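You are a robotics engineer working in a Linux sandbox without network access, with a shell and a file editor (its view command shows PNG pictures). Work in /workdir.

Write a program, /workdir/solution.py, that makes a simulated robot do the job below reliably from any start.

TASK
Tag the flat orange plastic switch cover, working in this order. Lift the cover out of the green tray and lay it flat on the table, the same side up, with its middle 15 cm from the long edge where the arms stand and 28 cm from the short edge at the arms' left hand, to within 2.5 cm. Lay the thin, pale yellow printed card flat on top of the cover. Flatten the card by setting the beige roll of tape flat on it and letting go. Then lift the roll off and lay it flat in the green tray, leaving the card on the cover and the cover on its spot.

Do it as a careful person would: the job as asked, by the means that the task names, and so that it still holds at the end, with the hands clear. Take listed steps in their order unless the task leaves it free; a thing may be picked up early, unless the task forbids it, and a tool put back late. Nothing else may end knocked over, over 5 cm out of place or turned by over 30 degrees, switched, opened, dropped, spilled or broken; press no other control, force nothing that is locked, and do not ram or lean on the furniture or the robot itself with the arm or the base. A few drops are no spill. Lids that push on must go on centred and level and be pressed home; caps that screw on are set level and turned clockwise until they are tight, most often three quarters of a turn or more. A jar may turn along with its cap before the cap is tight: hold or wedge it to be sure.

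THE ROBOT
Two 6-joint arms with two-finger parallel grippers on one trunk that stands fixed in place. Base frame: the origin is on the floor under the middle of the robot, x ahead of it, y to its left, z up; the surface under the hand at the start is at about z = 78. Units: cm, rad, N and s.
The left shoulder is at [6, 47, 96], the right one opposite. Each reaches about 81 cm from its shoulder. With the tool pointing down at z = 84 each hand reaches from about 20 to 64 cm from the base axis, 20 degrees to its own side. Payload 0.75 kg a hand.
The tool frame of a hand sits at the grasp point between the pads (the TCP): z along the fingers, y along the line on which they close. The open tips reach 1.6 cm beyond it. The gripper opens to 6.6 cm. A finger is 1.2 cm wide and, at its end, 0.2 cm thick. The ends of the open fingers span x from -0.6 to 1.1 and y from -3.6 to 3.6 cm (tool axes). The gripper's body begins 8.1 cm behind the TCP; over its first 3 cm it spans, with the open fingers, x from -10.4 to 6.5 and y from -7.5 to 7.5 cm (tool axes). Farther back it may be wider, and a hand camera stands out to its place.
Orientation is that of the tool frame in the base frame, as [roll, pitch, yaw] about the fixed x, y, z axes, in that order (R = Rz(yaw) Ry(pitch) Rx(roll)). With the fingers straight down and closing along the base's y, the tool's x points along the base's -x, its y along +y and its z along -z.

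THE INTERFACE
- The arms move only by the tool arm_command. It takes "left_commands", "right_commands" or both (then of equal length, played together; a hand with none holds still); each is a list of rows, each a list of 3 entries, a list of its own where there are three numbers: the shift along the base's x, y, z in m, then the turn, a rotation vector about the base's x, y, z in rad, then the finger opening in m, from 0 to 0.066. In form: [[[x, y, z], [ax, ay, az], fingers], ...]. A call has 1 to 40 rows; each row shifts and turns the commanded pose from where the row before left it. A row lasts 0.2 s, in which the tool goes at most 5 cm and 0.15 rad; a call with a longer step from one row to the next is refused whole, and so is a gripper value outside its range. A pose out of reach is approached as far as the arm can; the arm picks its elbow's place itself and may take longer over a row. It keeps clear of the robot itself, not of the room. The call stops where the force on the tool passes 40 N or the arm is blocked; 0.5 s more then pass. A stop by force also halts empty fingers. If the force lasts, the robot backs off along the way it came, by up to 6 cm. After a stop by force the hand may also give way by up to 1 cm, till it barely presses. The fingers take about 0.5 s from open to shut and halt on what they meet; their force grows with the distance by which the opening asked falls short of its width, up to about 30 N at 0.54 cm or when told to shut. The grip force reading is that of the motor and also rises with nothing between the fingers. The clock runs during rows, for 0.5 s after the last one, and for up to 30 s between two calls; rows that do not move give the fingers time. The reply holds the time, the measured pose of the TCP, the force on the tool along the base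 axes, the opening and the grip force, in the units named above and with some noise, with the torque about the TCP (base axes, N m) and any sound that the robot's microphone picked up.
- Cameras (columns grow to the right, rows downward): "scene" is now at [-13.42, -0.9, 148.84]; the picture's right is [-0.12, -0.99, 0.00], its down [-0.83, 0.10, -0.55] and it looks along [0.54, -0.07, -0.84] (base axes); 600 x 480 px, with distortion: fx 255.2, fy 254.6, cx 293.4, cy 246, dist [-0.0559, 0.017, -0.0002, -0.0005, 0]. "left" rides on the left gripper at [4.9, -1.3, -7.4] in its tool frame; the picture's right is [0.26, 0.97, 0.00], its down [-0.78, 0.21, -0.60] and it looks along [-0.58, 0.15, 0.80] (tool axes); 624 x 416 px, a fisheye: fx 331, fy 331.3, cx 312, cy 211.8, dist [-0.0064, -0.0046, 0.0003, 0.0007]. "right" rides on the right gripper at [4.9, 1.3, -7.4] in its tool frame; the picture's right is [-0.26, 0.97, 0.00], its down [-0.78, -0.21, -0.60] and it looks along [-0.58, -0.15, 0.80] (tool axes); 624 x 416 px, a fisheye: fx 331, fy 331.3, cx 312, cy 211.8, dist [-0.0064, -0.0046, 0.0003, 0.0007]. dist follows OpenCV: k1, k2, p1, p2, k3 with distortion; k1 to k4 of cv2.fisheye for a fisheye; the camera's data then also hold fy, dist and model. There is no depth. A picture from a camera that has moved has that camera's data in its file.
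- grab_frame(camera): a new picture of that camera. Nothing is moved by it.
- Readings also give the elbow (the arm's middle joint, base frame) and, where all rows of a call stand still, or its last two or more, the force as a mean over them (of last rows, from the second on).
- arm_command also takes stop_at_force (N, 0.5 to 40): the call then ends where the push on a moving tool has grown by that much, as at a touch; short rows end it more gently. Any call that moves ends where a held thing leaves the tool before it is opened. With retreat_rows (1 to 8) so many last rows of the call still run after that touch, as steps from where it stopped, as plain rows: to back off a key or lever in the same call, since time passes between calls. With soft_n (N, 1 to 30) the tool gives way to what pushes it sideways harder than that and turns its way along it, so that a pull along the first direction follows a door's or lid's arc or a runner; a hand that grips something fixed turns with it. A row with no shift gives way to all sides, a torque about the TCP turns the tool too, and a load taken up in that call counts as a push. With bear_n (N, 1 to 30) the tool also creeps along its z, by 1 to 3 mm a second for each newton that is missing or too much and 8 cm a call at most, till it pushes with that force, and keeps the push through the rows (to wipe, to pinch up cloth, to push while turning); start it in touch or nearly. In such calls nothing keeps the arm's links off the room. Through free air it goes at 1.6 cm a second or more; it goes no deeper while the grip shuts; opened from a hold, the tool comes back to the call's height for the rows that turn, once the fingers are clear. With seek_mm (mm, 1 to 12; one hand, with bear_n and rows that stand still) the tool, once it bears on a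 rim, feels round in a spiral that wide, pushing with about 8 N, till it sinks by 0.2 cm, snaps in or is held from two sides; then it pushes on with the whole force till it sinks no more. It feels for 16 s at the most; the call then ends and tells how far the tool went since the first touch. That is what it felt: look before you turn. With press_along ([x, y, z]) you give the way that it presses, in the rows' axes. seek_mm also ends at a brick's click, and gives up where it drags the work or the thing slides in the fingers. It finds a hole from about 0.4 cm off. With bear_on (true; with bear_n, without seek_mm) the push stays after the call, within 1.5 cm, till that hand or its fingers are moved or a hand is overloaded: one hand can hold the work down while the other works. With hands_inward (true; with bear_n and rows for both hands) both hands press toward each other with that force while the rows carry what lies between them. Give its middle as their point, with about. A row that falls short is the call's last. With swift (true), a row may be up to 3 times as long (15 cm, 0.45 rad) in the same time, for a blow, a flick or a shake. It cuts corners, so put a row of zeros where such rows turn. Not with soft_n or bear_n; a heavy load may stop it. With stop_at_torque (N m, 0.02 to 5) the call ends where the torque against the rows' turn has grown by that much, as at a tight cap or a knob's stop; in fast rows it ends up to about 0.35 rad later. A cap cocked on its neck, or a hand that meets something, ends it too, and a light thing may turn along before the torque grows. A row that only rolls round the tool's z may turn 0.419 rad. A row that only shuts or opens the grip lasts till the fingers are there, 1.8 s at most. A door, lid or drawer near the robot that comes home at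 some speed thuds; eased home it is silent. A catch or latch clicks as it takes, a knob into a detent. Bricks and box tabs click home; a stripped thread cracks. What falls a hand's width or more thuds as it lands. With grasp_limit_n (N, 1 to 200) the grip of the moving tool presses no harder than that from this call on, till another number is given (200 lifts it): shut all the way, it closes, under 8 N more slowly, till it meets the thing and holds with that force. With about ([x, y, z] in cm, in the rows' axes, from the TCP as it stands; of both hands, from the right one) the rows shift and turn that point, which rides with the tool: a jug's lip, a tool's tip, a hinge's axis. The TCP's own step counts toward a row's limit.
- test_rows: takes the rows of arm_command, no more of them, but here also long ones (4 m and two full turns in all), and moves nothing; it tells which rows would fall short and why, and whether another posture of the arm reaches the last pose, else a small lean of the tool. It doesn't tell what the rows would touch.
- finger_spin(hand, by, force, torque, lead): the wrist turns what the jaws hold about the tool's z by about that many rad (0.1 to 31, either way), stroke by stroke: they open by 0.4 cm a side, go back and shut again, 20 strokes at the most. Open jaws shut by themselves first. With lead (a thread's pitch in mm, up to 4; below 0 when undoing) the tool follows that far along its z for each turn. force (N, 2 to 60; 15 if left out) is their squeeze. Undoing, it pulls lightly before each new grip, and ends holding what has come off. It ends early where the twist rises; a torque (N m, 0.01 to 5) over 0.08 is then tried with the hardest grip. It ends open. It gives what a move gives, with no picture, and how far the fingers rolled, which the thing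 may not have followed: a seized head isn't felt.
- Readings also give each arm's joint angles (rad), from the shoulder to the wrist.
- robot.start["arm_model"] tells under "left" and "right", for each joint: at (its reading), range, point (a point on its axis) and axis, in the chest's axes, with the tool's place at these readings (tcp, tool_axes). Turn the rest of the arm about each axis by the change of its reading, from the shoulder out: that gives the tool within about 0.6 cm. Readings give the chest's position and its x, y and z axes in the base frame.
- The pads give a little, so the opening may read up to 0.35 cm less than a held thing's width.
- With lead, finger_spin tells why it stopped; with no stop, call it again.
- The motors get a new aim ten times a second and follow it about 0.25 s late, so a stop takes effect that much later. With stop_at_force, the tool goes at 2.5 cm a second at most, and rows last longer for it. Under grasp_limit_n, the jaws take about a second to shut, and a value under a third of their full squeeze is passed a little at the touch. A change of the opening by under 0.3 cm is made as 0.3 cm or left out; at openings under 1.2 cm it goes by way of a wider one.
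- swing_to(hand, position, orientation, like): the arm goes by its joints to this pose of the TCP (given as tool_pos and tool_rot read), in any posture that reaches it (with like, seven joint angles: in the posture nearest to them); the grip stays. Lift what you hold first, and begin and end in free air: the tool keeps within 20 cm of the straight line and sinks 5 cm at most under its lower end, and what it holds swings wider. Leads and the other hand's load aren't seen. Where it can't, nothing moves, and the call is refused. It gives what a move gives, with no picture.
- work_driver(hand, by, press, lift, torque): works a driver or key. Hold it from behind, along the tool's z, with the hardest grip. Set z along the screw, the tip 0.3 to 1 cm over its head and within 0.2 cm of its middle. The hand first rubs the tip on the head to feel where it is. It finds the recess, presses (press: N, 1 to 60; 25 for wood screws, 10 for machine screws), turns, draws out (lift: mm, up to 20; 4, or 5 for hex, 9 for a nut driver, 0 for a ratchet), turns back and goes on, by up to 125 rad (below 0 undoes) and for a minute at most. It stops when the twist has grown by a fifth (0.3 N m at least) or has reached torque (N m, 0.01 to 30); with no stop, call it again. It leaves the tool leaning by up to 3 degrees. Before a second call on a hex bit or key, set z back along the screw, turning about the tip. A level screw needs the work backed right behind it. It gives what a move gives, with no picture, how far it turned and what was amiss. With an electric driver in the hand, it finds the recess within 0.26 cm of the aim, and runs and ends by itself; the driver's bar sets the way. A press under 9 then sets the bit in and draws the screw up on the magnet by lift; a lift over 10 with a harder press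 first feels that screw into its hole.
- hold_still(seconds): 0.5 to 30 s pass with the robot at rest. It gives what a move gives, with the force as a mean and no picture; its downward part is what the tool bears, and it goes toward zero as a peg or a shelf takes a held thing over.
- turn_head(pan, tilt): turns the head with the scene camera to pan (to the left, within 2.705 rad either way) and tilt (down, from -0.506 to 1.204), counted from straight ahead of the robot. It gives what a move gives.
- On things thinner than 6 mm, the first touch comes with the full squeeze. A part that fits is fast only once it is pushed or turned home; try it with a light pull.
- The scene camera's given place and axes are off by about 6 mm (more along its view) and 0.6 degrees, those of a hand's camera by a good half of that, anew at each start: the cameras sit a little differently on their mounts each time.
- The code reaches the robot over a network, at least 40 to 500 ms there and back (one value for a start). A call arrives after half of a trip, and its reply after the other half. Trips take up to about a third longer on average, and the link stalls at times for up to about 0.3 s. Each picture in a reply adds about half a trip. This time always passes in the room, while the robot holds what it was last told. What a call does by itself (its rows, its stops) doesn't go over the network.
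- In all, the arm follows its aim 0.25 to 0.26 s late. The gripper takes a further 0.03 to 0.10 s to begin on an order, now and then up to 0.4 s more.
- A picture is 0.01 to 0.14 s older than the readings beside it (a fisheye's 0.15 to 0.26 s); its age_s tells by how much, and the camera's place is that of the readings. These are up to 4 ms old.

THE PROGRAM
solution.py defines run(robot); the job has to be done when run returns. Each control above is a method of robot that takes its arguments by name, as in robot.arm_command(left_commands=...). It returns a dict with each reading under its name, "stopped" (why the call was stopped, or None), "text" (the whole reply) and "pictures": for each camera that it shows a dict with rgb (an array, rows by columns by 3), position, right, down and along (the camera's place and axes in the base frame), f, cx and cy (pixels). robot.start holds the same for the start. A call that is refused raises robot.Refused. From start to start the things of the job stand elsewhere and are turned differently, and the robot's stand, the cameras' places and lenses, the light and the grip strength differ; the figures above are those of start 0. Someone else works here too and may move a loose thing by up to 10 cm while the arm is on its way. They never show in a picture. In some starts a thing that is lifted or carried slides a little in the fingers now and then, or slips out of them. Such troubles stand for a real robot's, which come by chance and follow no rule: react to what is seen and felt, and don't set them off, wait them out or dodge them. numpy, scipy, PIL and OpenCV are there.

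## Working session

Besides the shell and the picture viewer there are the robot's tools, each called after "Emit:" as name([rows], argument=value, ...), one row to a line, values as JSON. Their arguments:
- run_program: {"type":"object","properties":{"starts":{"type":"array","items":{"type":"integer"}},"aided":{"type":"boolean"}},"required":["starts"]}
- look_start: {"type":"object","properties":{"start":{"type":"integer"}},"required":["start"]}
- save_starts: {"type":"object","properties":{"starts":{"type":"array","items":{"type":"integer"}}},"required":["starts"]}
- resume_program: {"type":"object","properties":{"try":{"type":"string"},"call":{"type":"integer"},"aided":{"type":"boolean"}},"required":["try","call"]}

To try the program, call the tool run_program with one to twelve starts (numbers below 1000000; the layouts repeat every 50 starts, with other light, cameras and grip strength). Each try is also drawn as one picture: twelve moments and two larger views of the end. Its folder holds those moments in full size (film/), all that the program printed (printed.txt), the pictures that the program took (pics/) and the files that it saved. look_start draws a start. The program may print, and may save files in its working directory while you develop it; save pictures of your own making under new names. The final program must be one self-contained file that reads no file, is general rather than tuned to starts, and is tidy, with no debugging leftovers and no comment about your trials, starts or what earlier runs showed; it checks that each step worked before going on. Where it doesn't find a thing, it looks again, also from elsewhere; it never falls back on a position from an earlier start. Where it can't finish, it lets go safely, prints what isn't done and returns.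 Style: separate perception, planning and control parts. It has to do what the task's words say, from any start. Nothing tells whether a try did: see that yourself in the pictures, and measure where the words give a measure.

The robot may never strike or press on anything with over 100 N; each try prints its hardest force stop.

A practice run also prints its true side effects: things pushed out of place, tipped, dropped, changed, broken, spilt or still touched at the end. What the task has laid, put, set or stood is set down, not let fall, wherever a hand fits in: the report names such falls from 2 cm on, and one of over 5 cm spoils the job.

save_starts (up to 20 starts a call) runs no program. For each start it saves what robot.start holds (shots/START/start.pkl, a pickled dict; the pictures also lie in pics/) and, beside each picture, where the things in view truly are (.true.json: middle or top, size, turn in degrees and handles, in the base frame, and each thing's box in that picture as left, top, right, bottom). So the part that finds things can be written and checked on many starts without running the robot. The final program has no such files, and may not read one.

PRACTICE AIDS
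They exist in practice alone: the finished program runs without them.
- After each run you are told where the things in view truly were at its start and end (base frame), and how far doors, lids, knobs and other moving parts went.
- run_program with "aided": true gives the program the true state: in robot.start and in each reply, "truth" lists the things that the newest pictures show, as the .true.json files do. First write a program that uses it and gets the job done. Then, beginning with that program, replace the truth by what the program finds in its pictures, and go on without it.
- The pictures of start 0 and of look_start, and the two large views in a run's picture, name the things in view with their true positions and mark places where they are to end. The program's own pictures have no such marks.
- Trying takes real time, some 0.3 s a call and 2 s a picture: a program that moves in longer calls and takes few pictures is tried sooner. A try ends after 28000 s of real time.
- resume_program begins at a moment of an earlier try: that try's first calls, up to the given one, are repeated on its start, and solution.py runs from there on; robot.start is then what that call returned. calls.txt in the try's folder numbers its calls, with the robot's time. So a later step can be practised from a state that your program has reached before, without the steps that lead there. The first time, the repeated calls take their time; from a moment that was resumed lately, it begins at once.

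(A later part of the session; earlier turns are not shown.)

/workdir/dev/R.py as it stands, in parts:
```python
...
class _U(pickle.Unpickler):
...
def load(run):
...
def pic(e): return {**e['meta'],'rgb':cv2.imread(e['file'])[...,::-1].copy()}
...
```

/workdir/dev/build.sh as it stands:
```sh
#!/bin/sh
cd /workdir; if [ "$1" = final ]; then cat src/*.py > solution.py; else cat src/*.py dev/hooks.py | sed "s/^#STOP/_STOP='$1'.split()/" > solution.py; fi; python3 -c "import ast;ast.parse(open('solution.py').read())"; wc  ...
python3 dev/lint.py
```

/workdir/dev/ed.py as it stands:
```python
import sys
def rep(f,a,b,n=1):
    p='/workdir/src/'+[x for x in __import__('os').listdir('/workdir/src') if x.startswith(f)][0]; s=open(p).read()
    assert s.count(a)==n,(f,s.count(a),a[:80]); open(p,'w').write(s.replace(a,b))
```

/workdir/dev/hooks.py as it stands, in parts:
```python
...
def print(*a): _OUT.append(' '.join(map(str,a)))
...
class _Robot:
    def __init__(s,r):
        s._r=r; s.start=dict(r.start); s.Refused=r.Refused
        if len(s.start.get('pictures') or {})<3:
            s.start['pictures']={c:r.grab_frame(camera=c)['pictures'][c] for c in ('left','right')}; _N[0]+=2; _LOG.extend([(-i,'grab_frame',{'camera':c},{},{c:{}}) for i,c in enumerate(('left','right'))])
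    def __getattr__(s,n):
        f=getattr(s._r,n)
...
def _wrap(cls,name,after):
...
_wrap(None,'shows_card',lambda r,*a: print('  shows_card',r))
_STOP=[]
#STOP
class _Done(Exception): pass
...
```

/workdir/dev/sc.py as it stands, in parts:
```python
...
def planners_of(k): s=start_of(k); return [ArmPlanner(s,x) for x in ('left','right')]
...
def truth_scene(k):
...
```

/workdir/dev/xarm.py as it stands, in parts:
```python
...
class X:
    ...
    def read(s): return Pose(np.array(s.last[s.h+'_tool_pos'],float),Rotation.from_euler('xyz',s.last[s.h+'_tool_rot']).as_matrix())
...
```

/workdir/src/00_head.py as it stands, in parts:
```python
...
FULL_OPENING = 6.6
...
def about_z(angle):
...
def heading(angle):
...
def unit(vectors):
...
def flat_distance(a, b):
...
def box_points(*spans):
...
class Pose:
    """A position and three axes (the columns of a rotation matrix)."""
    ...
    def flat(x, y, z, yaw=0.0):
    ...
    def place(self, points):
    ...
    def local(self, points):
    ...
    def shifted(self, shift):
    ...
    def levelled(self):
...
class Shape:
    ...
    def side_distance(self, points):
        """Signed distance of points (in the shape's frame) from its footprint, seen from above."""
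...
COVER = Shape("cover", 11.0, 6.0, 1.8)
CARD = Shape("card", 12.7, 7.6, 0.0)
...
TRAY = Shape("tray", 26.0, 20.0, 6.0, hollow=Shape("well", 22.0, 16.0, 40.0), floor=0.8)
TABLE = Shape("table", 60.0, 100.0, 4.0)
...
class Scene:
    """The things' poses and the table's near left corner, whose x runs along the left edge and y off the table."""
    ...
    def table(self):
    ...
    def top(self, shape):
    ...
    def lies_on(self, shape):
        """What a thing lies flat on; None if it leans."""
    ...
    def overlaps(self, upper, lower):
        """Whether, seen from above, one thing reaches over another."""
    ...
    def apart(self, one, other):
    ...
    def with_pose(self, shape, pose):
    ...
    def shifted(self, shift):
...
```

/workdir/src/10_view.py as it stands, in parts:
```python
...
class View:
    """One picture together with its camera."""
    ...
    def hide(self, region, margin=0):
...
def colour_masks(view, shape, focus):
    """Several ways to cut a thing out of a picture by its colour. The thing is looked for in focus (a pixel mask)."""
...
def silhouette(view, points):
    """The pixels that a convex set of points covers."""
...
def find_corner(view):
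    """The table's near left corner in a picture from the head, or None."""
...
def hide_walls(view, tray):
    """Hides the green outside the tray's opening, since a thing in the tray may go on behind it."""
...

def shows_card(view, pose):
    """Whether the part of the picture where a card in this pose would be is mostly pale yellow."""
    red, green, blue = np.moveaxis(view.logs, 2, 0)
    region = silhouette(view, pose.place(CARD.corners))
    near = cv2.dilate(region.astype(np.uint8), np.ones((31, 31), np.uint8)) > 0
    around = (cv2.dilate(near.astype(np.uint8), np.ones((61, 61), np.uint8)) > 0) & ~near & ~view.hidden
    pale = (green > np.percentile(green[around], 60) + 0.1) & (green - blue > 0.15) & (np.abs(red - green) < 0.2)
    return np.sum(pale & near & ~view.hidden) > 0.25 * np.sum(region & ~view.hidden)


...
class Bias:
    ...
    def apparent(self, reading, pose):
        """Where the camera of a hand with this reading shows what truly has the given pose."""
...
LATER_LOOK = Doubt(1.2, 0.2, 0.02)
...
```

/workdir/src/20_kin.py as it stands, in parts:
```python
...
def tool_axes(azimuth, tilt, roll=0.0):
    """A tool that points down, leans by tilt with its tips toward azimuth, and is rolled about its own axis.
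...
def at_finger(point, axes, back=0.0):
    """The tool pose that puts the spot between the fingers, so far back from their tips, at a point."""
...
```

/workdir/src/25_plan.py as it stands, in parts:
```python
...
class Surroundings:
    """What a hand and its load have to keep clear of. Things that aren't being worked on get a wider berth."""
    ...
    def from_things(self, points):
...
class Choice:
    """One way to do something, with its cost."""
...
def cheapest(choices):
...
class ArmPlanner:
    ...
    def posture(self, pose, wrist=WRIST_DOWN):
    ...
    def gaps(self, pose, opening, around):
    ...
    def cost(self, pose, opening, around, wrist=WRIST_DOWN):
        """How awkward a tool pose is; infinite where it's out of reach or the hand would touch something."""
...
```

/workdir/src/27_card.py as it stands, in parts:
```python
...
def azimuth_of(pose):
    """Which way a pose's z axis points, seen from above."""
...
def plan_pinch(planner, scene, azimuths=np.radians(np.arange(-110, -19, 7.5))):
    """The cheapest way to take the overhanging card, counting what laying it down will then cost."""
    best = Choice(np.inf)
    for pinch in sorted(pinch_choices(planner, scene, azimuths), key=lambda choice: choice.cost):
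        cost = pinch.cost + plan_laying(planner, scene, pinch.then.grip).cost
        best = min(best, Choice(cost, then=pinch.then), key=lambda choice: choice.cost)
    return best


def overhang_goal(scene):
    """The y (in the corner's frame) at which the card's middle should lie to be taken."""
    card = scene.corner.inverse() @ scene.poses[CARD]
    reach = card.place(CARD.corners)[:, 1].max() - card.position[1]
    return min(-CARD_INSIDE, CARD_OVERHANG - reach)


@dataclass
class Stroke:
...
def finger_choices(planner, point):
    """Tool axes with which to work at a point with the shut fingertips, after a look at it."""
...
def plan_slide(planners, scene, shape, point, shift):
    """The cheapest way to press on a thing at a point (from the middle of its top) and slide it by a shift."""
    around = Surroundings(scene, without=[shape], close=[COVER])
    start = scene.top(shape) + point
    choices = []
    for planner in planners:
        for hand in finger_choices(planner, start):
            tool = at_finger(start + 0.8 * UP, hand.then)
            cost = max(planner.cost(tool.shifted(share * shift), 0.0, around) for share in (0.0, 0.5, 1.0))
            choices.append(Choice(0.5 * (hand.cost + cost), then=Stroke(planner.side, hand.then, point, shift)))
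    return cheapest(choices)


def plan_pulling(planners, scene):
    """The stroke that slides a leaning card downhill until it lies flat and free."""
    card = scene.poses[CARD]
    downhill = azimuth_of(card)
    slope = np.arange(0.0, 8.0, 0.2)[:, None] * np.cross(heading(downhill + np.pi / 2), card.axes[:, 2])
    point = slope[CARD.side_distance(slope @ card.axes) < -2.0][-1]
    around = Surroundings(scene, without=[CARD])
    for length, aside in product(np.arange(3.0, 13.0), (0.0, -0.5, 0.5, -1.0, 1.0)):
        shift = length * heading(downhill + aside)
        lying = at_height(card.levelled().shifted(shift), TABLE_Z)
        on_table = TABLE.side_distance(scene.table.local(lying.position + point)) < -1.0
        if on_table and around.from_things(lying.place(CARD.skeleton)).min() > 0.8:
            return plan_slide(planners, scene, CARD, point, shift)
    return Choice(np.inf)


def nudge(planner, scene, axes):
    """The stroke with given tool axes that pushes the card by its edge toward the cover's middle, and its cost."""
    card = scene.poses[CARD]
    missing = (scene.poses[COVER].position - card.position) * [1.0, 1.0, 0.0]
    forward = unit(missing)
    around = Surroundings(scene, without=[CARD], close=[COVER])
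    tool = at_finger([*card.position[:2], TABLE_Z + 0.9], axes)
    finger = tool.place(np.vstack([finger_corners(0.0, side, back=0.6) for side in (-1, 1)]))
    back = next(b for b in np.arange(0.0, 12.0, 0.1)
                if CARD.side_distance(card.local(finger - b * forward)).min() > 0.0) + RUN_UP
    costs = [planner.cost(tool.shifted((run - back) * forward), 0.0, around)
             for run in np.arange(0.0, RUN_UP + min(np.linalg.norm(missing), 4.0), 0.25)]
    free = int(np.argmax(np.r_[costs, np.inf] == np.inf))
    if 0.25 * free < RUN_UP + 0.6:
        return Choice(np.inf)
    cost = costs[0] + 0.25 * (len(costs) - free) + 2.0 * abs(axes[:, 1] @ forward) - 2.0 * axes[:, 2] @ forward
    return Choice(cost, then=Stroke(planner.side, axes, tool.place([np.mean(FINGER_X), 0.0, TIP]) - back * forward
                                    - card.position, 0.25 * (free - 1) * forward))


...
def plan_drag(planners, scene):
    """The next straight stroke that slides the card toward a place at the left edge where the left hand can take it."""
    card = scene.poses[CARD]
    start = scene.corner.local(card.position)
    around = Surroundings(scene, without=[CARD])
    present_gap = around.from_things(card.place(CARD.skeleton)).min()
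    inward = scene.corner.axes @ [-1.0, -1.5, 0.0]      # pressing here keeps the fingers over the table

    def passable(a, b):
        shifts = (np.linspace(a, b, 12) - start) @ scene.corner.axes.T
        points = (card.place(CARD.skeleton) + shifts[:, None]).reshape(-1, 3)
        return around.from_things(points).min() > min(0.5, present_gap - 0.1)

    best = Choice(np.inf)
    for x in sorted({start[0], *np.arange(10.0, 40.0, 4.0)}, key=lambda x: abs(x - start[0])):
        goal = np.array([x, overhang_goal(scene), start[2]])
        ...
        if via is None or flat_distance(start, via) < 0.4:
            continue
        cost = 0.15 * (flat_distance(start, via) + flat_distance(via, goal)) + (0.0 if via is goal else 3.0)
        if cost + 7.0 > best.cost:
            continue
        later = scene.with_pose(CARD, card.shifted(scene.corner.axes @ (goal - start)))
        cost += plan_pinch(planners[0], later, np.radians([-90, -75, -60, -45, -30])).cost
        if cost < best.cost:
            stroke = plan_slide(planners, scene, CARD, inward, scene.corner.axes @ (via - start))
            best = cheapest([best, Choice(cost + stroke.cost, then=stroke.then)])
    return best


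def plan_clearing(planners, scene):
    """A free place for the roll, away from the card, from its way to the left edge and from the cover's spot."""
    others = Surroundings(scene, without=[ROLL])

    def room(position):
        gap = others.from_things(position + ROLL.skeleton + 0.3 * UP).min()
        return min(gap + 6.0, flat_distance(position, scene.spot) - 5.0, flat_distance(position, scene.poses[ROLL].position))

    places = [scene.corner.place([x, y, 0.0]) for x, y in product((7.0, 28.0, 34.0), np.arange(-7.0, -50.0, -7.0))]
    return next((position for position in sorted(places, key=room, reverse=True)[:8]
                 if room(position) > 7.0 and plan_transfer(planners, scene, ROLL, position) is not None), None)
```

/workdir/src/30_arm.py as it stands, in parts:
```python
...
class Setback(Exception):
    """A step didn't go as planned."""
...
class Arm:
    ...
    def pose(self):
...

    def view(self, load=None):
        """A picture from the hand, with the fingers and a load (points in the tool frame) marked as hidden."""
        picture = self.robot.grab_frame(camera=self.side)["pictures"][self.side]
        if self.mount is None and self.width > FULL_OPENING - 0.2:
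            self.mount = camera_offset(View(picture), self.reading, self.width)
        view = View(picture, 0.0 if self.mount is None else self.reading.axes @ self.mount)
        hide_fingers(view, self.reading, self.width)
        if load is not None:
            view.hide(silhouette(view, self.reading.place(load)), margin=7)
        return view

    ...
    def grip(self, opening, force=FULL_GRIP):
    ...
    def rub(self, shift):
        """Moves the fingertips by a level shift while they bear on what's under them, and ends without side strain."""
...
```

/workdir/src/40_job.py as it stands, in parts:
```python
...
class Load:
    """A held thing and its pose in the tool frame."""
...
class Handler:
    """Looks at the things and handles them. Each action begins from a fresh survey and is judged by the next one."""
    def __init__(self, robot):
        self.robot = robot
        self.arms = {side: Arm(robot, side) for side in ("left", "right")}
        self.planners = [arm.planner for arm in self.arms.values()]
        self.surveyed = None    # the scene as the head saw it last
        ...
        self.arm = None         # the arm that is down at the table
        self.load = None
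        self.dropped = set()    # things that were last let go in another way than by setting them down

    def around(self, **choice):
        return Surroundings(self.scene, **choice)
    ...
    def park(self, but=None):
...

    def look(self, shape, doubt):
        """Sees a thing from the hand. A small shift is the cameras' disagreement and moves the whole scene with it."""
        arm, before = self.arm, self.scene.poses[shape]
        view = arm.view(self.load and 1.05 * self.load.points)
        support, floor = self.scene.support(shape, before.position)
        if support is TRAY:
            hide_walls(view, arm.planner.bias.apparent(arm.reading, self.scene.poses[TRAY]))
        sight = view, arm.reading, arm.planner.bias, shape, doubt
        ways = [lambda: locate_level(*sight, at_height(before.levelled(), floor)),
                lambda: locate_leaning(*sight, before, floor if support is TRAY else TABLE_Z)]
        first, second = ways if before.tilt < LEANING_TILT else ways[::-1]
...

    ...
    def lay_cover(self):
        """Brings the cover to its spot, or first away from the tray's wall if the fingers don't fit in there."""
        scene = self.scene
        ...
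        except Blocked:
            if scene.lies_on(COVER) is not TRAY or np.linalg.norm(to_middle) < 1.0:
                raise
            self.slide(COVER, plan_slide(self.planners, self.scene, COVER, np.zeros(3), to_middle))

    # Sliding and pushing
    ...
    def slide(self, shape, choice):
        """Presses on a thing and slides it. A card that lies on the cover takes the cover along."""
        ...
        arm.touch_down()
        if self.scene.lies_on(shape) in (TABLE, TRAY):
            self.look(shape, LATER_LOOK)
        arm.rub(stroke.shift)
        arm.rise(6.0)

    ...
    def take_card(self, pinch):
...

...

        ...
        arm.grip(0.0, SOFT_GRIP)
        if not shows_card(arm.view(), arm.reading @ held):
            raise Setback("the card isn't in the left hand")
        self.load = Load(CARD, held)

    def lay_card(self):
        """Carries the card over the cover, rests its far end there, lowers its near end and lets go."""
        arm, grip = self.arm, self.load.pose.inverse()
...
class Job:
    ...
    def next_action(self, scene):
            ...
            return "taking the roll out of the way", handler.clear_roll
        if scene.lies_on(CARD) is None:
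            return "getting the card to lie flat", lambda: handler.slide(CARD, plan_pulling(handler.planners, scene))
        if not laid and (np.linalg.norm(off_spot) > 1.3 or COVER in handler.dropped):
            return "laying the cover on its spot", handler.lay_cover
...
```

```bash
cd /workdir; python3 dev/R.py 3 0.7 023_start13:18,24,38,52 023_start19:39 023_start18:37; dev/lg.sh 023_start19 30 45 | cut -c1-170
```

```text
pic 30 scene cover[45.1, -2.7, 78.9]y16t0z[78.0, 79.8]
SURVEY corner [29.8 25.3 78. ]y0 tray[ 15.15 -57.98 0. ]y-0 cover[ 15.13 -27.68 0. ]y16 card[33.69 -9.68 0. ]y-60 roll[ 9.06 -13.84 0. ]y2
STEP laying the card on the cover
PINCH None
DRAG 8.9 (array([0. , 6.18, 0. ]), np.float64(34.0))
 [32 t50] l at[58.44 18.56 84.87] w6.60 swing_to err[ 0.48 0.29 -1.42][ 0.4 1.5 -0.3] q [ 0.59 0.69 1.36 -0.49 0.67 -0.68]
pic 33 left 
 locate card exp [63.49 15.62 78. ]y-60 -> [64.06 15.18 78. ]y-60 lean[-1.2 0.5 -1.4] rise-0.11 vis1.00 m0.99 odd0.4
pic 34 scene 
 inspect card rel None nofit
 [35 t52] l at[62.06 13.28 83.61] w0.00 slide err[-0.09 0.02 -0.22][ 0.1 0.2 -0.2]
 [36 t54] l at[61.9 13.31 80.72] w0.00 slide err[-0.25 0.05 -0.11][ 0. -0.1 -0. ]
 [38 t58] l at[61.99 13.27 79.36] w0.00 touch_down F [-5.09, 3.75, 8.33]
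pic 39 left card[63.9, 15.2, 78.0]y119t0z[78.0, 78.0]
 locate card exp [64.06 15.18 78. ]y-60 -> None nofit
 locate card exp [64.06 15.18 78. ]y-60 -> None nofit
Setback: the left hand doesn't see the card where it was
 [40 t62] l at[62.37 13.22 80.11] w2.46 grip 2.5 0.0
pic 44 scene card[62.8, 15.3, 78.0]y118t0z[78.0, 78.0]
SURVEY corner [29.8 25.3 78. ]y0 tray[ 15.15 -57.98 0. ]y-0 cover[ 15.13 -27.68 0. ]y16 card[32.71 -9.63 0. ]y-60 roll[ 9.06 -13.84 0. ]y2
STEP laying the card on the cover
PINCH None
DRAG 8.5 (array([0. , 6.13, 0. ]), np.float64(22.0))
```

View /tmp/m.png

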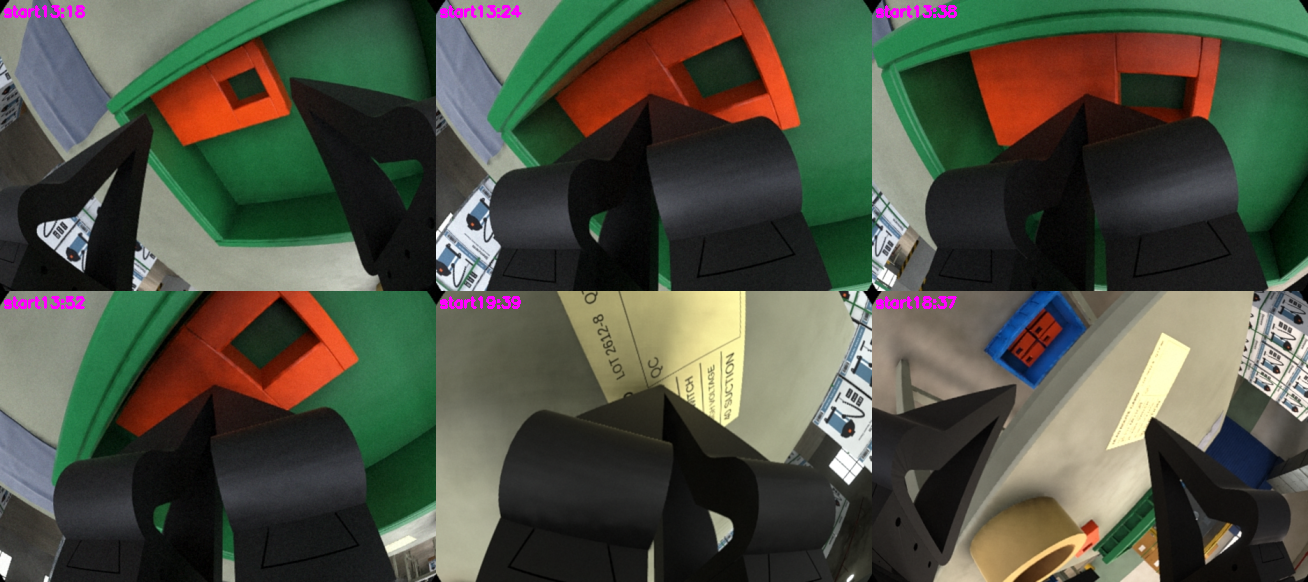

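```bash
cd /workdir; python3 - <<'P'
exec(open('dev/ed.py').read())
rep('10','''def shows_card(view, pose):''','''def overlap(view, shape, pose):
    """How well the blobs of a thing's colour coincide with where a pose puts it, from 0 to 1."""
    region = silhouette(view, pose.place(shape.corners)) & ~view.hidden
    shares = []
    for mask in colour_masks(view, shape, region):
        labels = cv2.connectedComponents((mask & ~view.hidden).astype(np.uint8))[1]
        blobs = np.isin(labels, labels[region & mask])
        shares.append(np.sum(blobs & region) / (np.sum(blobs | region) + 1.0))
    return max(shares)


def shows_card(view, pose):''')
P
cat > dev/t18.py <<'P'
exec(open('/workdir/dev/R.py').read().split("if __name__")[0])
rng=np.random.default_rng(0)
for run in sorted(glob.glob('/workdir/runs/02[13]*')):
    txt=open(run+'/dbg.txt').read(); ns=[int(n) for n in re.findall(r'touch_down F.*\n +pic (\d+) (?:left|right).*\n +locate',txt)]
    if not ns: continue
    P=load(run); F=_U(open(run+'/finds.pkl','rb')).load()
    for n in ns:
        f=[f for f in F if f[0]==n][0]; v=View(pic(P[n])); v.camera=Pose(*f[2]); v.hidden=np.unpackbits(f[3])[:v.hidden.size].reshape(v.hidden.shape)>0
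        sh={'card':CARD,'cover':COVER}[f[1]]; p=Pose(*f[4])
        print(run[-10:],n,f[1],round(overlap(v,sh,p),2),'fit' if f[-1] else 'nofit',np.array([max(overlap(v,sh,p.shifted(d*heading(a))) for a in np.arange(0,6.2,0.8)) for d in (3,5)]))
P
python3 dev/t18.py
cat > /tmp/t.py <<'P'
exec(open('/workdir/dev/sc.py').read())
PL=planners_of(18); m=PL[0].model; print(m.upper,m.fore,m.hand,m.crank,m.limits)
sc=truth_scene(18); ar=Surroundings(Scene(sc.corner,{}))
d=heading(np.radians(-30))
for tilt in (34,46,55,62,70):
  for roll in (0,45,90,180):
    ax=tool_axes(np.radians(-30),np.radians(tilt),np.radians(roll)); ok=[];ok2=[]
    for r in np.arange(50,84,0.5):
        t=at_finger(np.r_[(m.shoulder+r*d)[:2],78.8],ax); j=PL[0].posture(t)
        if PL[0].cost(t,0.0,ar)<np.inf: ok.append(r)
        if j is not None and PL[0].gaps(t,0.0,ar).min()>0: ok2.append((r,round(j[2],2),round(j[4],2)))
    print(tilt,roll,ok[-1:] ,ok2[-1:],ok2[-4:-3])
P
python3 /tmp/t.py
```

```text
21_start12 31 cover 0.85 fit [0.74 0.66]
21_start12 74 card 0.88 fit [0.66 0.44]
21_start12 132 card 0.8 nofit [0.67 0.66]
21_start12 146 card 0.72 fit [0.57 0.45]
21_start13 72 card 0.94 fit [0.8  0.74]
021_start8 43 card 0.93 fit [0.69 0.63]
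021_start8 100 card 0.85 fit [0.71 0.55]
23_start12 39 card 0.93 fit [0.72 0.58]
23_start13 24 cover 0.83 nofit [0.66 0.49]
23_start13 38 cover 0.88 nofit [0.73 0.51]
23_start13 52 cover 0.85 nofit [0.64 0.55]
23_start13 66 cover 0.82 nofit [0.71 0.61]
23_start13 80 cover 0.83 fit [0.73 0.65]
23_start13 124 card 0.94 fit [0.71 0.63]
23_start13 141 card 0.96 fit [0.74 0.62]
23_start14 40 card 0.97 fit [0.76 0.7 ]
23_start15 25 cover 0.8 fit [0.6 0.5]
23_start15 68 card 0.92 fit [0.65 0.58]
23_start16 39 card 0.97 fit [0.68 0.6 ]
23_start17 42 card 0.98 fit [0.79 0.61]
23_start19 39 card 0.99 nofit [0.74 0.61]
23_start19 53 card 0.97 fit [0.72 0.6 ]
30.590300750401262 29.998063270818 19.972135589365504 0.19597912941180168 [[-3.05  3.05]
 [-1.82  1.22]
 [ 0.03  3.11]
 [-3.05  3.05]
 [-1.83  2.2 ]
 [-3.05  3.05]]
34 0 [np.float64(70.0)] [(np.float64(71.5), np.float64(0.52), np.float64(0.83))] [(np.float64(70.0), np.float64(0.75), np.float64(0.72))]
34 45 [np.float64(70.0)] [(np.float64(71.5), np.float64(0.54), np.float64(0.82))] [(np.float64(70.0), np.float64(0.76), np.float64(0.71))]
34 90 [np.float64(70.5)] [(np.float64(72.0), np.float64(0.49), np.float64(0.84))] [(np.float64(70.5), np.float64(0.73), np.float64(0.72))]
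34 180 [] [] []
46 0 [np.float64(73.5)] [(np.float64(74.5), np.float64(0.61), np.float64(0.53))] [(np.float64(73.0), np.float64(0.8), np.float64(0.43))]
46 45 [np.float64(73.5)] [(np.float64(74.5), np.float64(0.62), np.float64(0.52))] [(np.float64(73.0), np.float64(0.81), np.float64(0.42))]
46 90 [np.float64(74.0)] [(np.float64(74.5), np.float64(0.65), np.float64(0.5))] [(np.float64(73.0), np.float64(0.83), np.float64(0.41))]
46 180 [] [] []
55 0 [] [] []
55 45 [] [] []
55 90 [] [] []
55 180 [] [] []
62 0 [] [] []
62 45 [] [] []
62 90 [] [] []
62 180 [] [] []
70 0 [] [] []
70 45 [] [] []
70 90 [] [] []
70 180 [] [] []
```

```bash
cd /workdir; python3 - <<'P'
exec(open('dev/ed.py').read())
rep('27','''    inward = scene.corner.axes @ [-1.0, -1.5, 0.0]      # pressing here keeps the fingers over the table
''','''    points = [scene.corner.axes @ [-1.0, -1.5, 0.0], *(CARD.corners * [0.78, 0.64, 0.0] @ card.axes.T)]

    def stroke_to(via):
        """Presses near the card's middle or, if that's out of reach, on a corner that stays over the table."""
        shift = scene.corner.axes @ (via - start)
        strokes = (plan_slide(planners, scene, CARD, point, shift) for point in points
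                   if scene.corner.local(card.position + point + shift)[1] < -2.0)
        return next((stroke for stroke in strokes if stroke.cost < np.inf), Choice(np.inf))
''')
rep('27','''            stroke = plan_slide(planners, scene, CARD, inward, scene.corner.axes @ (via - start))
''','''            stroke = stroke_to(via)
''')
rep('27','for hand in finger_choices(planner, start):','for hand in finger_choices(planner, scene.top(shape)):')
rep('40','''        if self.scene.lies_on(shape) in (TABLE, TRAY):
            self.look(shape, LATER_LOOK)
        arm.rub(stroke.shift)''','''        if overlap(arm.view(), shape, arm.planner.bias.apparent(arm.reading, self.scene.poses[shape])) < 0.7:
            raise Setback(f"the {shape.name} isn't under the {arm.side} hand's fingers")
        arm.rub(stroke.shift)''')
rep('40','''        if not shows_card(arm.view(), arm.reading @ held):
            raise Setback("the card isn't in the left hand")
        self.load = Load(CARD, held)
''','''        self.load = Load(CARD, held)
        if not shows_card(arm.view(), arm.reading @ held):
            raise Setback("the card isn't in the left hand")
''')
P
sed -n '/def let_go/,/^class Job/p' src/40_job.py >/dev/null
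python3 - <<'P'
exec(open('/workdir/dev/ed.py').read())
rep('40','''        self.load = None
        if arm.opening == 0.0:
            arm.grip(min(FULL_OPENING, arm.width + 2.5))
''','''        if self.load is not None:
            arm.grip(min(FULL_OPENING, arm.width + 2.5))
        self.load = None
''')
P
cat >> /tmp/seed.txt <<'P'
P
python3 - <<'P'
s=open('/workdir/dev/hooks.py').read()
s=s.replace("_STOP=[]\n","""_wrap(None,'overlap',lambda r,*a: print('  overlap',round(r,2)))
_wrap(None,'plan_pulling',lambda r,*a: print('STEP pull',round(r.cost,1),r.then and (r.then.side,r.then.point,r.then.shift,r.then.axes[:,2])))
_RESUMED=[]
_survey=Handler.survey
def _seeded(h):
    if _RESUMED and h.surveyed is None:
        h.park(); h.robot.turn_head(pan=0.05,tilt=0.95); r=h.robot.grab_frame(camera='scene'); c=find_corner(View(r['pictures']['scene']))
        h.surveyed=Scene(c,{s:Pose.flat(*t['centre'][:2],t['foot_top_z'][0],np.radians(t['yaw'])) for s,t in _T.items()})
    return _survey(h)
Handler.survey=_seeded
_STOP=[]
""")
s=s.replace("        if len(s.start.get('pictures') or {})<3:\n","        if len(s.start.get('pictures') or {})<3:\n            _RESUMED.append(1)\n")
open('/workdir/dev/hooks.py','w').write(s)
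P
dev/build.sh; (time python3 dev/sim.py '[0,1]' 1 '[k for k in range(30) if k!=19]') > /tmp/sim1.txt 2>&1 &
sleep 1
```

```text
2028 solution.py
```

Emit:
resume_program(try="021_start13", call=105, aided=true)

```text
start 13: the program ran to its end; ended at 1173 s after 478 calls; force stops 1, the hardest at 40 N; side effects: route card doesn't lie flat; picture: runs/024_start13/film.png
truly, at the start (base frame, cm): blank switch cover middle [54.3, -35.0, 79.7], turned 0.0 degrees; moulder table top [55.0, -30.0, 78.0], turned 0.0 degrees; head route card middle [61.9, 9.6, 78.0], turned -171.0 degrees; tape roll middle [44.6, 3.4, 80.4], turned -179.0 degrees; moulder good tray top [54.3, -35.0, 78.8], turned 0.0 degrees; moulder good tray middle [54.3, -35.0, 81.0], turned 0.0 degrees
truly, at the end (base frame, cm): blank switch cover middle [54.4, -8.2, 78.9], turned 50.0 degrees; moulder table top [55.0, -30.0, 78.0], turned 0.0 degrees; head route card middle [49.1, -5.9, 79.1], turned -130.0 degrees; tape roll middle [68.2, 13.7, 80.4], turned 118.0 degrees; moulder good tray top [54.3, -35.0, 78.8], turned 0.0 degrees; measuring jug middle [57.3, -60.0, 85.2], turned 90.0 degrees; moulder good tray middle [54.3, -35.0, 81.0], turned 0.0 degrees
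Setback: the right arm was stopped: stopped in row 4 (right hand): the | Setback: no way was found to move the cover | Setback: no way was found to move the cover | Setback: no way was found to move the cover | Setback: no way was found to move the cover | Not done: getting the card to lie flat, and what follows it.
```

```bash
cd /workdir; dev/lg.sh 024_start13 0 70 | cut -c1-190; grep "STEP\|Setback" runs/024_start13/dbg.txt | cut -c1-60 | uniq -c | head -70 | tail -58 | cut -c1-70 | paste - - 
```

```text
pic 4 scene cover[52.8, -8.5, 78.9]y49t0z[78.0, 79.8] card[48.3, -7.4, 79.4]y-131t21z[78.0, 80.8] roll[67.6, -15.2, 80.4]y122t0z[78.0, 82.8]
pic 6 scene 
SURVEY corner [34.48 20.02 78. ]y-0 tray[ 19.64 -54.66 0. ]y-0 cover[ 17.57 -28.32 0. ]y49 card[ 13.68 -27.29 1.11]y49t22.3 roll[ 32.52 -34.92 0. ]y-1
STEP getting the card to lie flat
STEP pull 0.2 ('right', array([-1.26, 1.09, -0.68]), array([-3.79, 3.26, 0. ]), array([ 0.13, 0.12, -0.98]))
 [8 t237] r at[ 44.63 -10.56 87.46] w6.56 swing_to err[-0.3 -0.32 -1.06][-0.6 0.5 -0.2] q [ 0.76 0.59 1.33 -0. 1.06 0. ]
pic 9 right 
 locate card exp [47.98 -7.35 79.11]y49t22.3 -> [48.03 -7.22 79.23]y46t17.8 lean[0. 0. 0.] rise-0.50 vis1.00 m1.00 odd0.5
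pic 10 scene 
 [11 t241] r at[46.81 -6.18 84.62] w0.00 slide err[-0.08 -0.16 -0.08][-0.1 0. -0.3]
 [12 t242] r at[46.92 -6.01 81.67] w0.00 slide err[ 0.03 0.01 -0.03][-0.1 -0. 0. ]
 [14 t247] r at[46.98 -5.86 80.19] w0.00 touch_down F [2.85, 2.83, 8.23]
pic 15 right cover[52.9, -8.5, 78.9]y49t0z[78.0, 79.8] card[48.4, -7.3, 79.4]y-131t21z[78.0, 80.8]
 overlap 0.97
 [21 t258] r at[42.62 -2.16 79.55] w0.00 rub [-3.79 3.26 0. ]
pic 25 scene 
SURVEY corner [34.48 20.02 78. ]y-0 tray[ 19.65 -54.66 0. ]y-0 cover[ 17.52 -28.3 0. ]y47 card[ 13.68 -27.22 1.13]y49t22.3 roll[ 32.51 -34.93 0. ]y-1
STEP getting the card to lie flat
STEP pull 0.2 ('right', array([-1.26, 1.08, -0.68]), array([-3.79, 3.26, 0. ]), array([ 0.13, 0.12, -0.98]))
 [27 t273] r at[ 44.75 -10.41 87.21] w6.60 swing_to err[-0.18 -0.24 -1.34][-0.5 0.6 -0.1] q [ 0.76 0.6 1.32 0. 1.06 -0. ]
pic 28 right 
 locate card exp [47.98 -7.29 79.13]y49t22.3 -> [48.07 -7.18 79.21]y46t17.5 lean[0. 0. 0.] rise-0.48 vis0.97 m1.00 odd0.4
pic 29 scene 
 [30 t277] r at[46.85 -6.16 84.62] w0.00 slide err[-0.08 -0.18 -0.06][-0.2 0.1 0. ]
 [31 t278] r at[47.08 -5.86 81.84] w0.00 slide err[0.15 0.12 0.16][ 0.2 -0.3 0.1]
 [33 t283] r at[47.09 -5.75 80.2 ] w0.00 touch_down F [0.87, -0.06, 8.35]
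pic 34 right cover[53.0, -8.5, 78.9]y49t0z[78.0, 79.8] card[48.4, -7.3, 79.4]y-131t21z[78.0, 80.7]
 overlap 0.97
 [38 t292] r at[43.22 -2.42 79.57] w0.00 rub [-3.79 3.26 0. ]
pic 42 scene 
SURVEY corner [34.48 19.92 78. ]y-0 tray[ 19.66 -54.56 0. ]y-0 cover[ 17.61 -28.32 0. ]y48 card[ 13.75 -27.07 1.11]y49t22.2 roll[ 32.52 -34.82 0. ]y8
STEP getting the card to lie flat
STEP pull 0.2 ('right', array([-1.26, 1.09, -0.68]), array([-3.79, 3.26, 0. ]), array([ 0.13, 0.12, -0.98]))
 [44 t306] r at[ 44.83 -10.32 87.34] w6.60 swing_to err[-0.17 -0.19 -1.18][-0.7 0.8 -0.4] q [ 0.76 0.61 1.31 -0. 1.07 0.01]
pic 45 right 
 locate card exp [48.05 -7.24 79.11]y49t22.2 -> [48.1 -7.1 79.21]y46t17.4 lean[0. 0. 0.] rise-0.47 vis0.98 m1.00 odd0.4
pic 46 scene 
 [47 t310] r at[46.94 -6.03 84.36] w0.00 slide err[-0.01 -0.13 -0.32][-0.1 -0.2 -0.3]
 [48 t312] r at[46.87 -5.88 81.9 ] w0.00 slide err[-0.08 0.02 0.22][-0. -0.1 -0. ]
 [50 t316] r at[46.9 -5.76 80.15] w0.00 touch_down F [-2.24, -2.58, 8.22]
pic 51 right card[48.5, -7.3, 79.4]y-131t21z[78.0, 80.7]
 overlap 0.96
 [55 t325] r at[42.93 -2.38 79.57] w0.00 rub [-3.79 3.26 0. ]
pic 59 scene 
SURVEY corner [34.44 20.02 78. ]y-0 tray[ 19.58 -54.7 0. ]y-0 cover[ 17.63 -28.51 0. ]y47 card[ 13.75 -27.18 1.12]y49t22.2 roll[ 32.49 -35. 0. ]y-19
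STEP getting the card to lie flat
STEP pull 0.2 ('right', array([-1.27, 1.08, -0.68]), array([-3.8 , 3.25, 0. ]), array([ 0.13, 0.12, -0.98]))
 [61 t340] r at[ 45.02 -10.56 87.47] w6.57 swing_to err[ 0. -0.46 -1.06][-0.5 0.9 -0.5] q [ 0.75 0.61 1.31 0. 1.07 -0. ]
pic 62 right 
 locate card exp [48.07 -7.22 79.12]y49t22.2 -> [48.17 -7.06 79.2 ]y46t17.2 lean[0. 0. 0.] rise-0.52 vis0.95 m1.00 odd0.5
pic 63 scene 
 [64 t344] r at[46.84 -5.73 84.22] w0.00 slide err[-0.18 0.14 -0.45][-0.1 0. -0. ]
 [65 t345] r at[46.85 -5.67 81.92] w0.00 slide err[-0.17 0.2 0.25][ 0.3 -0.3 0.1]
 [67 t350] r at[46.92 -5.62 80.07] w0.00 touch_down F [-0.49, 0.05, 8.59]
pic 68 right card[48.5, -7.2, 79.4]y-131t21z[78.0, 80.7]
 overlap 0.97
      1 STEP getting the card to lie flat	      1 STEP pull 0.2 ('right', array([-1.26,  1.09, -0.68]), array(
      1 STEP getting the card to lie flat	      1 STEP pull 0.2 ('right', array([-1.26,  1.08, -0.68]), array(
      1 STEP getting the card to lie flat	      1 STEP pull 0.2 ('right', array([-1.26,  1.09, -0.68]), array(
      1 STEP getting the card to lie flat	      1 STEP pull 0.2 ('right', array([-1.27,  1.08, -0.68]), array(
      1 STEP getting the card to lie flat	      1 STEP pull 0.2 ('right', array([-1.26,  1.09, -0.69]), array(
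      1 STEP getting the card to lie flat	      1 STEP pull 0.2 ('right', array([-1.25,  1.1 , -0.68]), array(
      1 STEP getting the card to lie flat	      1 STEP pull 0.2 ('right', array([-1.27,  1.1 , -0.65]), array(
      1 STEP getting the card to lie flat	      1 STEP pull 0.2 ('right', array([-1.28,  1.09, -0.64]), array(
      1 STEP getting the card to lie flat	      1 STEP pull 0.2 ('right', array([-1.26,  1.21, -0.45]), array(
      1 STEP getting the card to lie flat	      1 STEP pull 0.2 ('right', array([-1.23,  1.18, -0.57]), array(
      1 STEP getting the card to lie flat	      1 STEP pull 0.2 ('right', array([-1.26,  1.17, -0.54]), array(
      1 STEP getting the card to lie flat	      1 STEP pull 0.2 ('right', array([-1.25,  1.17, -0.56]), array(
      1 STEP getting the card to lie flat	      1 STEP pull 0.2 ('right', array([-1.25,  1.15, -0.59]), array(
      1 STEP getting the card to lie flat	      1 STEP pull 0.2 ('right', array([-1.22,  1.2 , -0.55]), array(
      1 STEP getting the card to lie flat	      1 STEP pull 0.2 ('right', array([-1.3 ,  1.08, -0.63]), array(
      1 STEP getting the card to lie flat	      1 STEP pull 0.2 ('right', array([-1.29,  1.08, -0.63]), array(
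      1 STEP getting the card to lie flat	      1 STEP pull 0.2 ('right', array([-1.3 ,  1.09, -0.6 ]), array(
      1 STEP getting the card to lie flat	      1 STEP pull 0.2 ('right', array([-1.27,  1.13, -0.59]), array(
      1 STEP getting the card to lie flat	      1 STEP pull 0.2 ('right', array([-1.27,  1.18, -0.48]), array(
      1 STEP getting the card to lie flat	      1 STEP pull 0.2 ('right', array([-1.3 ,  1.12, -0.55]), array(
      1 STEP getting the card to lie flat	      1 STEP pull 0.2 ('right', array([-1.28,  1.13, -0.56]), array(
      1 STEP laying the cover on its spot	      1 Setback: the right arm was stopped: stopped in row 4 (right 
      3 STEP laying the cover on its spot	      1 Setback: no way was found to move the cover
      1 STEP laying the cover on its spot	      1 Setback: no way was found to move the cover
      1 STEP laying the cover on its spot	      1 Setback: no way was found to move the cover
      1 STEP laying the cover on its spot	      1 Setback: no way was found to move the cover
      1 STEP getting the card to lie flat	      1 STEP pull 0.2 ('right', array([-1.21,  1.29, -0.33]), array(
      1 STEP getting the card to lie flat	      1 STEP pull 0.2 ('right', array([-1.3 ,  1.13, -0.53]), array(
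```

```bash
cd /workdir; n=$(grep "!! " runs/024_start13/dbg.txt | head -1 | awk '{print $2}'); dev/lg.sh 024_start13 $((n-12)) $((n+6)) v | cut -c1-260; cat /tmp/sim1.txt | grep "FAIL\|NOCARRY\|real\|Error" | cut -c1-200; wc -l /tmp/sim1.txt
```

```text
pic 365 right 
 locate roll exp [ 66.76 -15.12 78. ]y56 -> [ 68.17 -15.93 78. ]y56 lean[-3.2 -1.2 0. ] rise-0.47 vis0.97 m0.99 odd1.2
pic 366 scene 
 inspect roll rel [-0.1 -0.04 -0. ][-0. -0. 0.] vis0.77 m1.00 odd0.0
 [367 t938] r at[ 62.32 -16.1 87.7 ] w4.44 pick err[-0. 0.14 0.13][ 0.1 -0. -0.3]
 [368 t939] r at[ 63.12 -14.81 85.14] w4.44 settle err[-0.17 0.01 0.03][ 0. -0.1 -0.2]
 [369 t940] r at[ 63.42 -14.7 85.14] w4.44 settle err[0.13 0.12 0.03][ 0.1 -0.5 -0.2]
pic 370 right 
 locate roll exp [ 68.17 -15.93 78. ]y56 -> [ 67.85 -15.85 78. ]y56 lean[-3.1 -1.5 -0. ] rise-0.53 vis0.65 m0.98 odd0.4
 [371 t943] r at[ 64.26 -13.05 81.96] w4.44 pick err[ 0.04 -0.13 0. ][ 0.1 -0.2 -0. ]
 [372 t945] r at[ 64.31 -13.02 82.01] w1.66 grip 0.0 33.6
 [373 t947] r at[ 64.18 -13.07 85.67] w1.63 carry err[-0.13 -0.05 -1.34][-0.9 1.3 0.1]
pic 374 right roll[67.2, -15.3, 83.9]y120t2z[81.3, 86.5]
 inspect roll rel [-0.04 0.54 -0.12][ 0.9 -3.5 0. ] vis0.42 m0.87 odd0.4
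 [375 t952] r at[ 64.36 -12.98 87.53] w1.61 carry err[ 0.18 0.09 -0.01][ 0.1 -0.1 0.1]
pic 376 right roll[67.4, -15.2, 85.8]y120t3z[83.1, 88.5]
 inspect roll rel [ 0.05 -0.01 0.03][ 0.2 -0.2 -0. ] vis0.43 m0.86 odd0.0
 !! 377 arm_command stopped=stopped in row 4 (right hand): the force on the tool passed its limit at 40 N (the readings are from after the stop); the commanded pose is now the measured one [('stopped 
Setback: the right arm was stopped: stopped in row 4 (right hand): the force on the tool passed its limit at 40 N (the readings are from after the stop); the commanded pose is now the measured one
 [378 t959] r at[ 63.71 -12.58 82.2 ] w1.58 let_go err[-0.11 -0.07 -1.18][-0.2 0.8 0.2]
 [379 t962] r at[ 63.68 -12.57 82.1 ] w1.57 touch_down F [11.12, 5.26, 7.09]
 [380 t964] r at[ 63.65 -12.58 82. ] w4.07 grip 4.07 0.0
 [381 t966] r at[ 64.03 -12.46 89.98] w4.07 rise err[ 0.38 0.12 -0.02][-0.3 0.6 -0.2]
FAIL 8/1 card [card[ 6. -2.]] c:r28 clear r:l10 r:r42 clear r:r42 r:l10 clear
FAIL 26/1 card [card[ 9. -0.]] c:r20 clear r:l10 clear r:l10 clear
real	4m4.400s
62 /tmp/sim1.txt
```

```bash
cd /workdir; python3 - <<'P'
exec(open('dev/ed.py').read())
s=open('src/27_card.py').read()
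a=s.index('def plan_pulling'); b=s.index('def nudge(')
s=s[:a]+'''def plan_withdrawal(planners, scene):
    """The stroke that slides the cover out from under a card that leans on it, by a part of it that has no window."""
    card, cover = scene.poses[CARD], scene.poses[COVER]
    around = Surroundings(scene, without=[COVER], close=[CARD])

    def bare(point):
        return min(CARD.side_distance(card.levelled().local(cover.place(point))), 2.0) - 0.4 * np.linalg.norm(point)

    solid = [[0.0, y, 0.0] for y in np.arange(-2.0, 2.1)] + list(box_points((-4.4, 4.4), (2.2, 2.2), (0.0, 0.0)))
    point = cover.axes @ max((side * np.array(point) for point in solid for side in (-1, 1)), key=bare)
    for length, aside in product(np.arange(3.0, 13.0), (0.0, -0.5, 0.5, -1.0, 1.0)):
        shift = -length * heading(azimuth_of(card) + aside)
        moved = cover.shifted(shift).place(COVER.skeleton)
        free = CARD.side_distance(card.levelled().local(moved)).min() > 1.5 and around.from_things(moved).min() > 0.0
        if free and TABLE.side_distance(scene.table.local(moved)).max() < 0.0:
            return plan_slide(planners, scene, COVER, point, shift)
    return Choice(np.inf)


'''+s[b:]
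a=s.index('    best = Choice(np.inf)\n    for x in sorted({start[0]'); b=s.index('def plan_clearing')
s=s[:a]+'''    best = Choice(np.inf)
    for x in sorted({start[0], *np.arange(10.0, 40.0, 4.0)}, key=lambda x: abs(x - start[0])):
        goal = np.array([x, overhang_goal(scene), start[2]])
        detours = [start + [dx, dy, 0.0] for dy in (0.0, 5.0, -5.0) for dx in (x - start[0] + np.array([0, 6, -6]))]
        later = scene.with_pose(CARD, card.shifted(scene.corner.axes @ (goal - start)))
        for via in [via for via in [goal] + detours if passable(start, via) and passable(via, goal)][:2]:
            cost = 0.15 * (flat_distance(start, via) + flat_distance(via, goal)) + (0.0 if via is goal else 3.0)
            if flat_distance(start, via) > 0.4 and cost + 7.0 < best.cost:
                cost += plan_pinch(planners[0], later, np.radians([-90, -75, -60, -45, -30])).cost
                stroke = stroke_to(via) if cost < best.cost else Choice(np.inf)
                best = cheapest([best, Choice(cost + stroke.cost, then=stroke.then)])
    return best


'''+s[b:]
open('src/27_card.py','w').write(s)
rep('27','around = Surroundings(scene, without=[shape], close=[COVER])\n    start','around = Surroundings(scene, without=[shape], close=[COVER, CARD])\n    start')
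rep('40','''        if scene.lies_on(CARD) is None:
            return "getting the card to lie flat", lambda: handler.slide(CARD, plan_pulling(handler.planners, scene))
''','''        if laid and scene.lies_on(CARD) is not COVER:
            return "laying the card flat on the cover", handler.withdraw_cover
''')
rep('40','''        """Brings the cover to its spot, or first away from the tray's wall if the fingers don't fit in there."""''','''        """Brings the cover to its spot; if need be, first slides it from the tray's wall or the card out of its way."""''')
rep('40','''            if scene.lies_on(COVER) is not TRAY or np.linalg.norm(to_middle) < 1.0:
                raise
            self.slide(COVER, plan_slide(self.planners, self.scene, COVER, np.zeros(3), to_middle))
''','''            if scene.lies_on(COVER) is TRAY and np.linalg.norm(to_middle) > 1.0:
                self.slide(COVER, plan_slide(self.planners, self.scene, COVER, np.zeros(3), to_middle))
            elif min(flat_distance(scene.poses[CARD].position, scene.spot), scene.apart(CARD, COVER)) < 15.0:
                self.slide(CARD, plan_drag(self.planners, self.scene))
            else:
                raise

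    def withdraw_cover(self):
        self.slide(COVER, plan_withdrawal(self.planners, self.scene))
''')
P
sed -i "s/'plan_pulling'/'plan_withdrawal'/" dev/hooks.py; dev/build.sh; sed -n '/def approach_stroke/,/def nudge_card/p' src/40_job.py;  python3 dev/sim.py '[1]' 1 '[8,26]'
```

```text
2033 solution.py
    def approach_stroke(self, shape, choice):
        """Has a first look at a thing for a planned stroke."""
        if choice.cost == np.inf:
            raise Blocked(f"no way was found to get at the {shape.name}")
        return self.approach(choice.then.side, viewpoint(choice.then.axes, self.scene.top(shape)), shape)

    def stroke_start(self, shape, stroke):
        return at_finger(self.scene.top(shape) + stroke.point, stroke.axes)

    def slide(self, shape, choice):
        """Presses on a thing and slides it. A card that lies on the cover takes the cover along."""
        arm, stroke = self.approach_stroke(shape, choice), choice.then
        arm.glide(self.stroke_start(shape, stroke).raised(4.5), openings=[0.0])
        arm.glide(self.stroke_start(shape, stroke).raised(1.5))
        arm.touch_down()
        if overlap(arm.view(), shape, arm.planner.bias.apparent(arm.reading, self.scene.poses[shape])) < 0.7:
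            raise Setback(f"the {shape.name} isn't under the {arm.side} hand's fingers")
        arm.rub(stroke.shift)
        arm.rise(6.0)

    def nudge_card(self):
8/1 [49.  2.] [card[ 6. -2.]] c:r28 dl5 dl11 lay(az0 dip22-32 off0.0 r12 b0.4 y-35 c4) r:l20 r:r20 14s
26/1 [46. -2.] [card[ 9. -0.]] c:r20 dl8 dl8 lay(az7 dip22-32 off0.8 r13 b0.8 y-16 c5) r:l20 r:r10 11s
```

```bash
cd /workdir; python3 - <<'P'
exec(open('dev/ed.py').read())
rep('27','''        shift = -length * heading(azimuth_of(card) + aside)
''','''        shift = length * about_z(aside) @ unit((cover.position - card.position) * [1.0, 1.0, 0.0])
''')
rep('40','''    def look(self, shape, doubt):
        """Sees a thing from the hand. A small shift is the cameras' disagreement and moves the whole scene with it."""
        arm, before = self.arm, self.scene.poses[shape]
        view = arm.view(self.load and 1.05 * self.load.points)
        support, floor = self.scene.support(shape, before.position)
        if support is TRAY:
            hide_walls(view, arm.planner.bias.apparent(arm.reading, self.scene.poses[TRAY]))
        sight = view, arm.reading, arm.planner.bias, shape, doubt
''','''    def hand_view(self, shape):
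        """A picture from the working hand, with what may stand before a thing marked as hidden."""
        arm, scene = self.arm, self.scene
        view = arm.view(self.load and 1.05 * self.load.points)
        if scene.support(shape, scene.poses[shape].position)[0] is TRAY:
            hide_walls(view, arm.apparent(scene.poses[TRAY]))
        if shape is COVER and scene.overlaps(CARD, COVER):
            view.hide(silhouette(view, arm.apparent(scene.poses[CARD]).place(1.2 * CARD.corners)))
        return view

    def look(self, shape, doubt):
        """Sees a thing from the hand. A small shift is the cameras' disagreement and moves the whole scene with it."""
        arm, before = self.arm, self.scene.poses[shape]
        support, floor = self.scene.support(shape, before.position)
        sight = self.hand_view(shape), arm.reading, arm.planner.bias, shape, doubt
''')
rep('40','''overlap(arm.view(), shape, arm.planner.bias.apparent(arm.reading, self.scene.poses[shape])) < 0.7''','''overlap(self.hand_view(shape), shape, arm.apparent(self.scene.poses[shape])) < 0.7''')
rep('30','''    def view(self, load=None):''','''    def apparent(self, pose):
        return self.planner.bias.apparent(self.reading, pose)

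    def view(self, load=None):''')
P
dev/build.sh
```

```text
2043 solution.py
```

Emit:
resume_program(try="021_start13", call=105, aided=true)

```text
start 13: the program ran to its end; ended at 526 s after 150 calls; force stops 0; side effects: none; picture: runs/025_start13/film.png
truly, at the start (base frame, cm): blank switch cover middle [54.3, -35.0, 79.7], turned 0.0 degrees; moulder table top [55.0, -30.0, 78.0], turned 0.0 degrees; head route card middle [61.9, 9.6, 78.0], turned -171.0 degrees; tape roll middle [44.6, 3.4, 80.4], turned -179.0 degrees; moulder good tray top [54.3, -35.0, 78.8], turned 0.0 degrees; moulder good tray middle [54.3, -35.0, 81.0], turned 0.0 degrees
truly, at the end (base frame, cm): blank switch cover middle [50.4, -7.8, 78.9], turned 76.0 degrees; moulder table top [55.0, -30.0, 78.0], turned 0.0 degrees; head route card middle [49.6, -8.7, 79.8], turned -91.0 degrees; tape roll middle [54.7, -34.9, 81.2], turned 165.0 degrees; moulder good tray top [54.3, -35.0, 78.8], turned 0.0 degrees; measuring jug middle [57.3, -60.0, 85.2], turned 90.0 degrees; moulder good tray middle [54.3, -35.0, 81.0], turned 0.0 degrees
Done.
```

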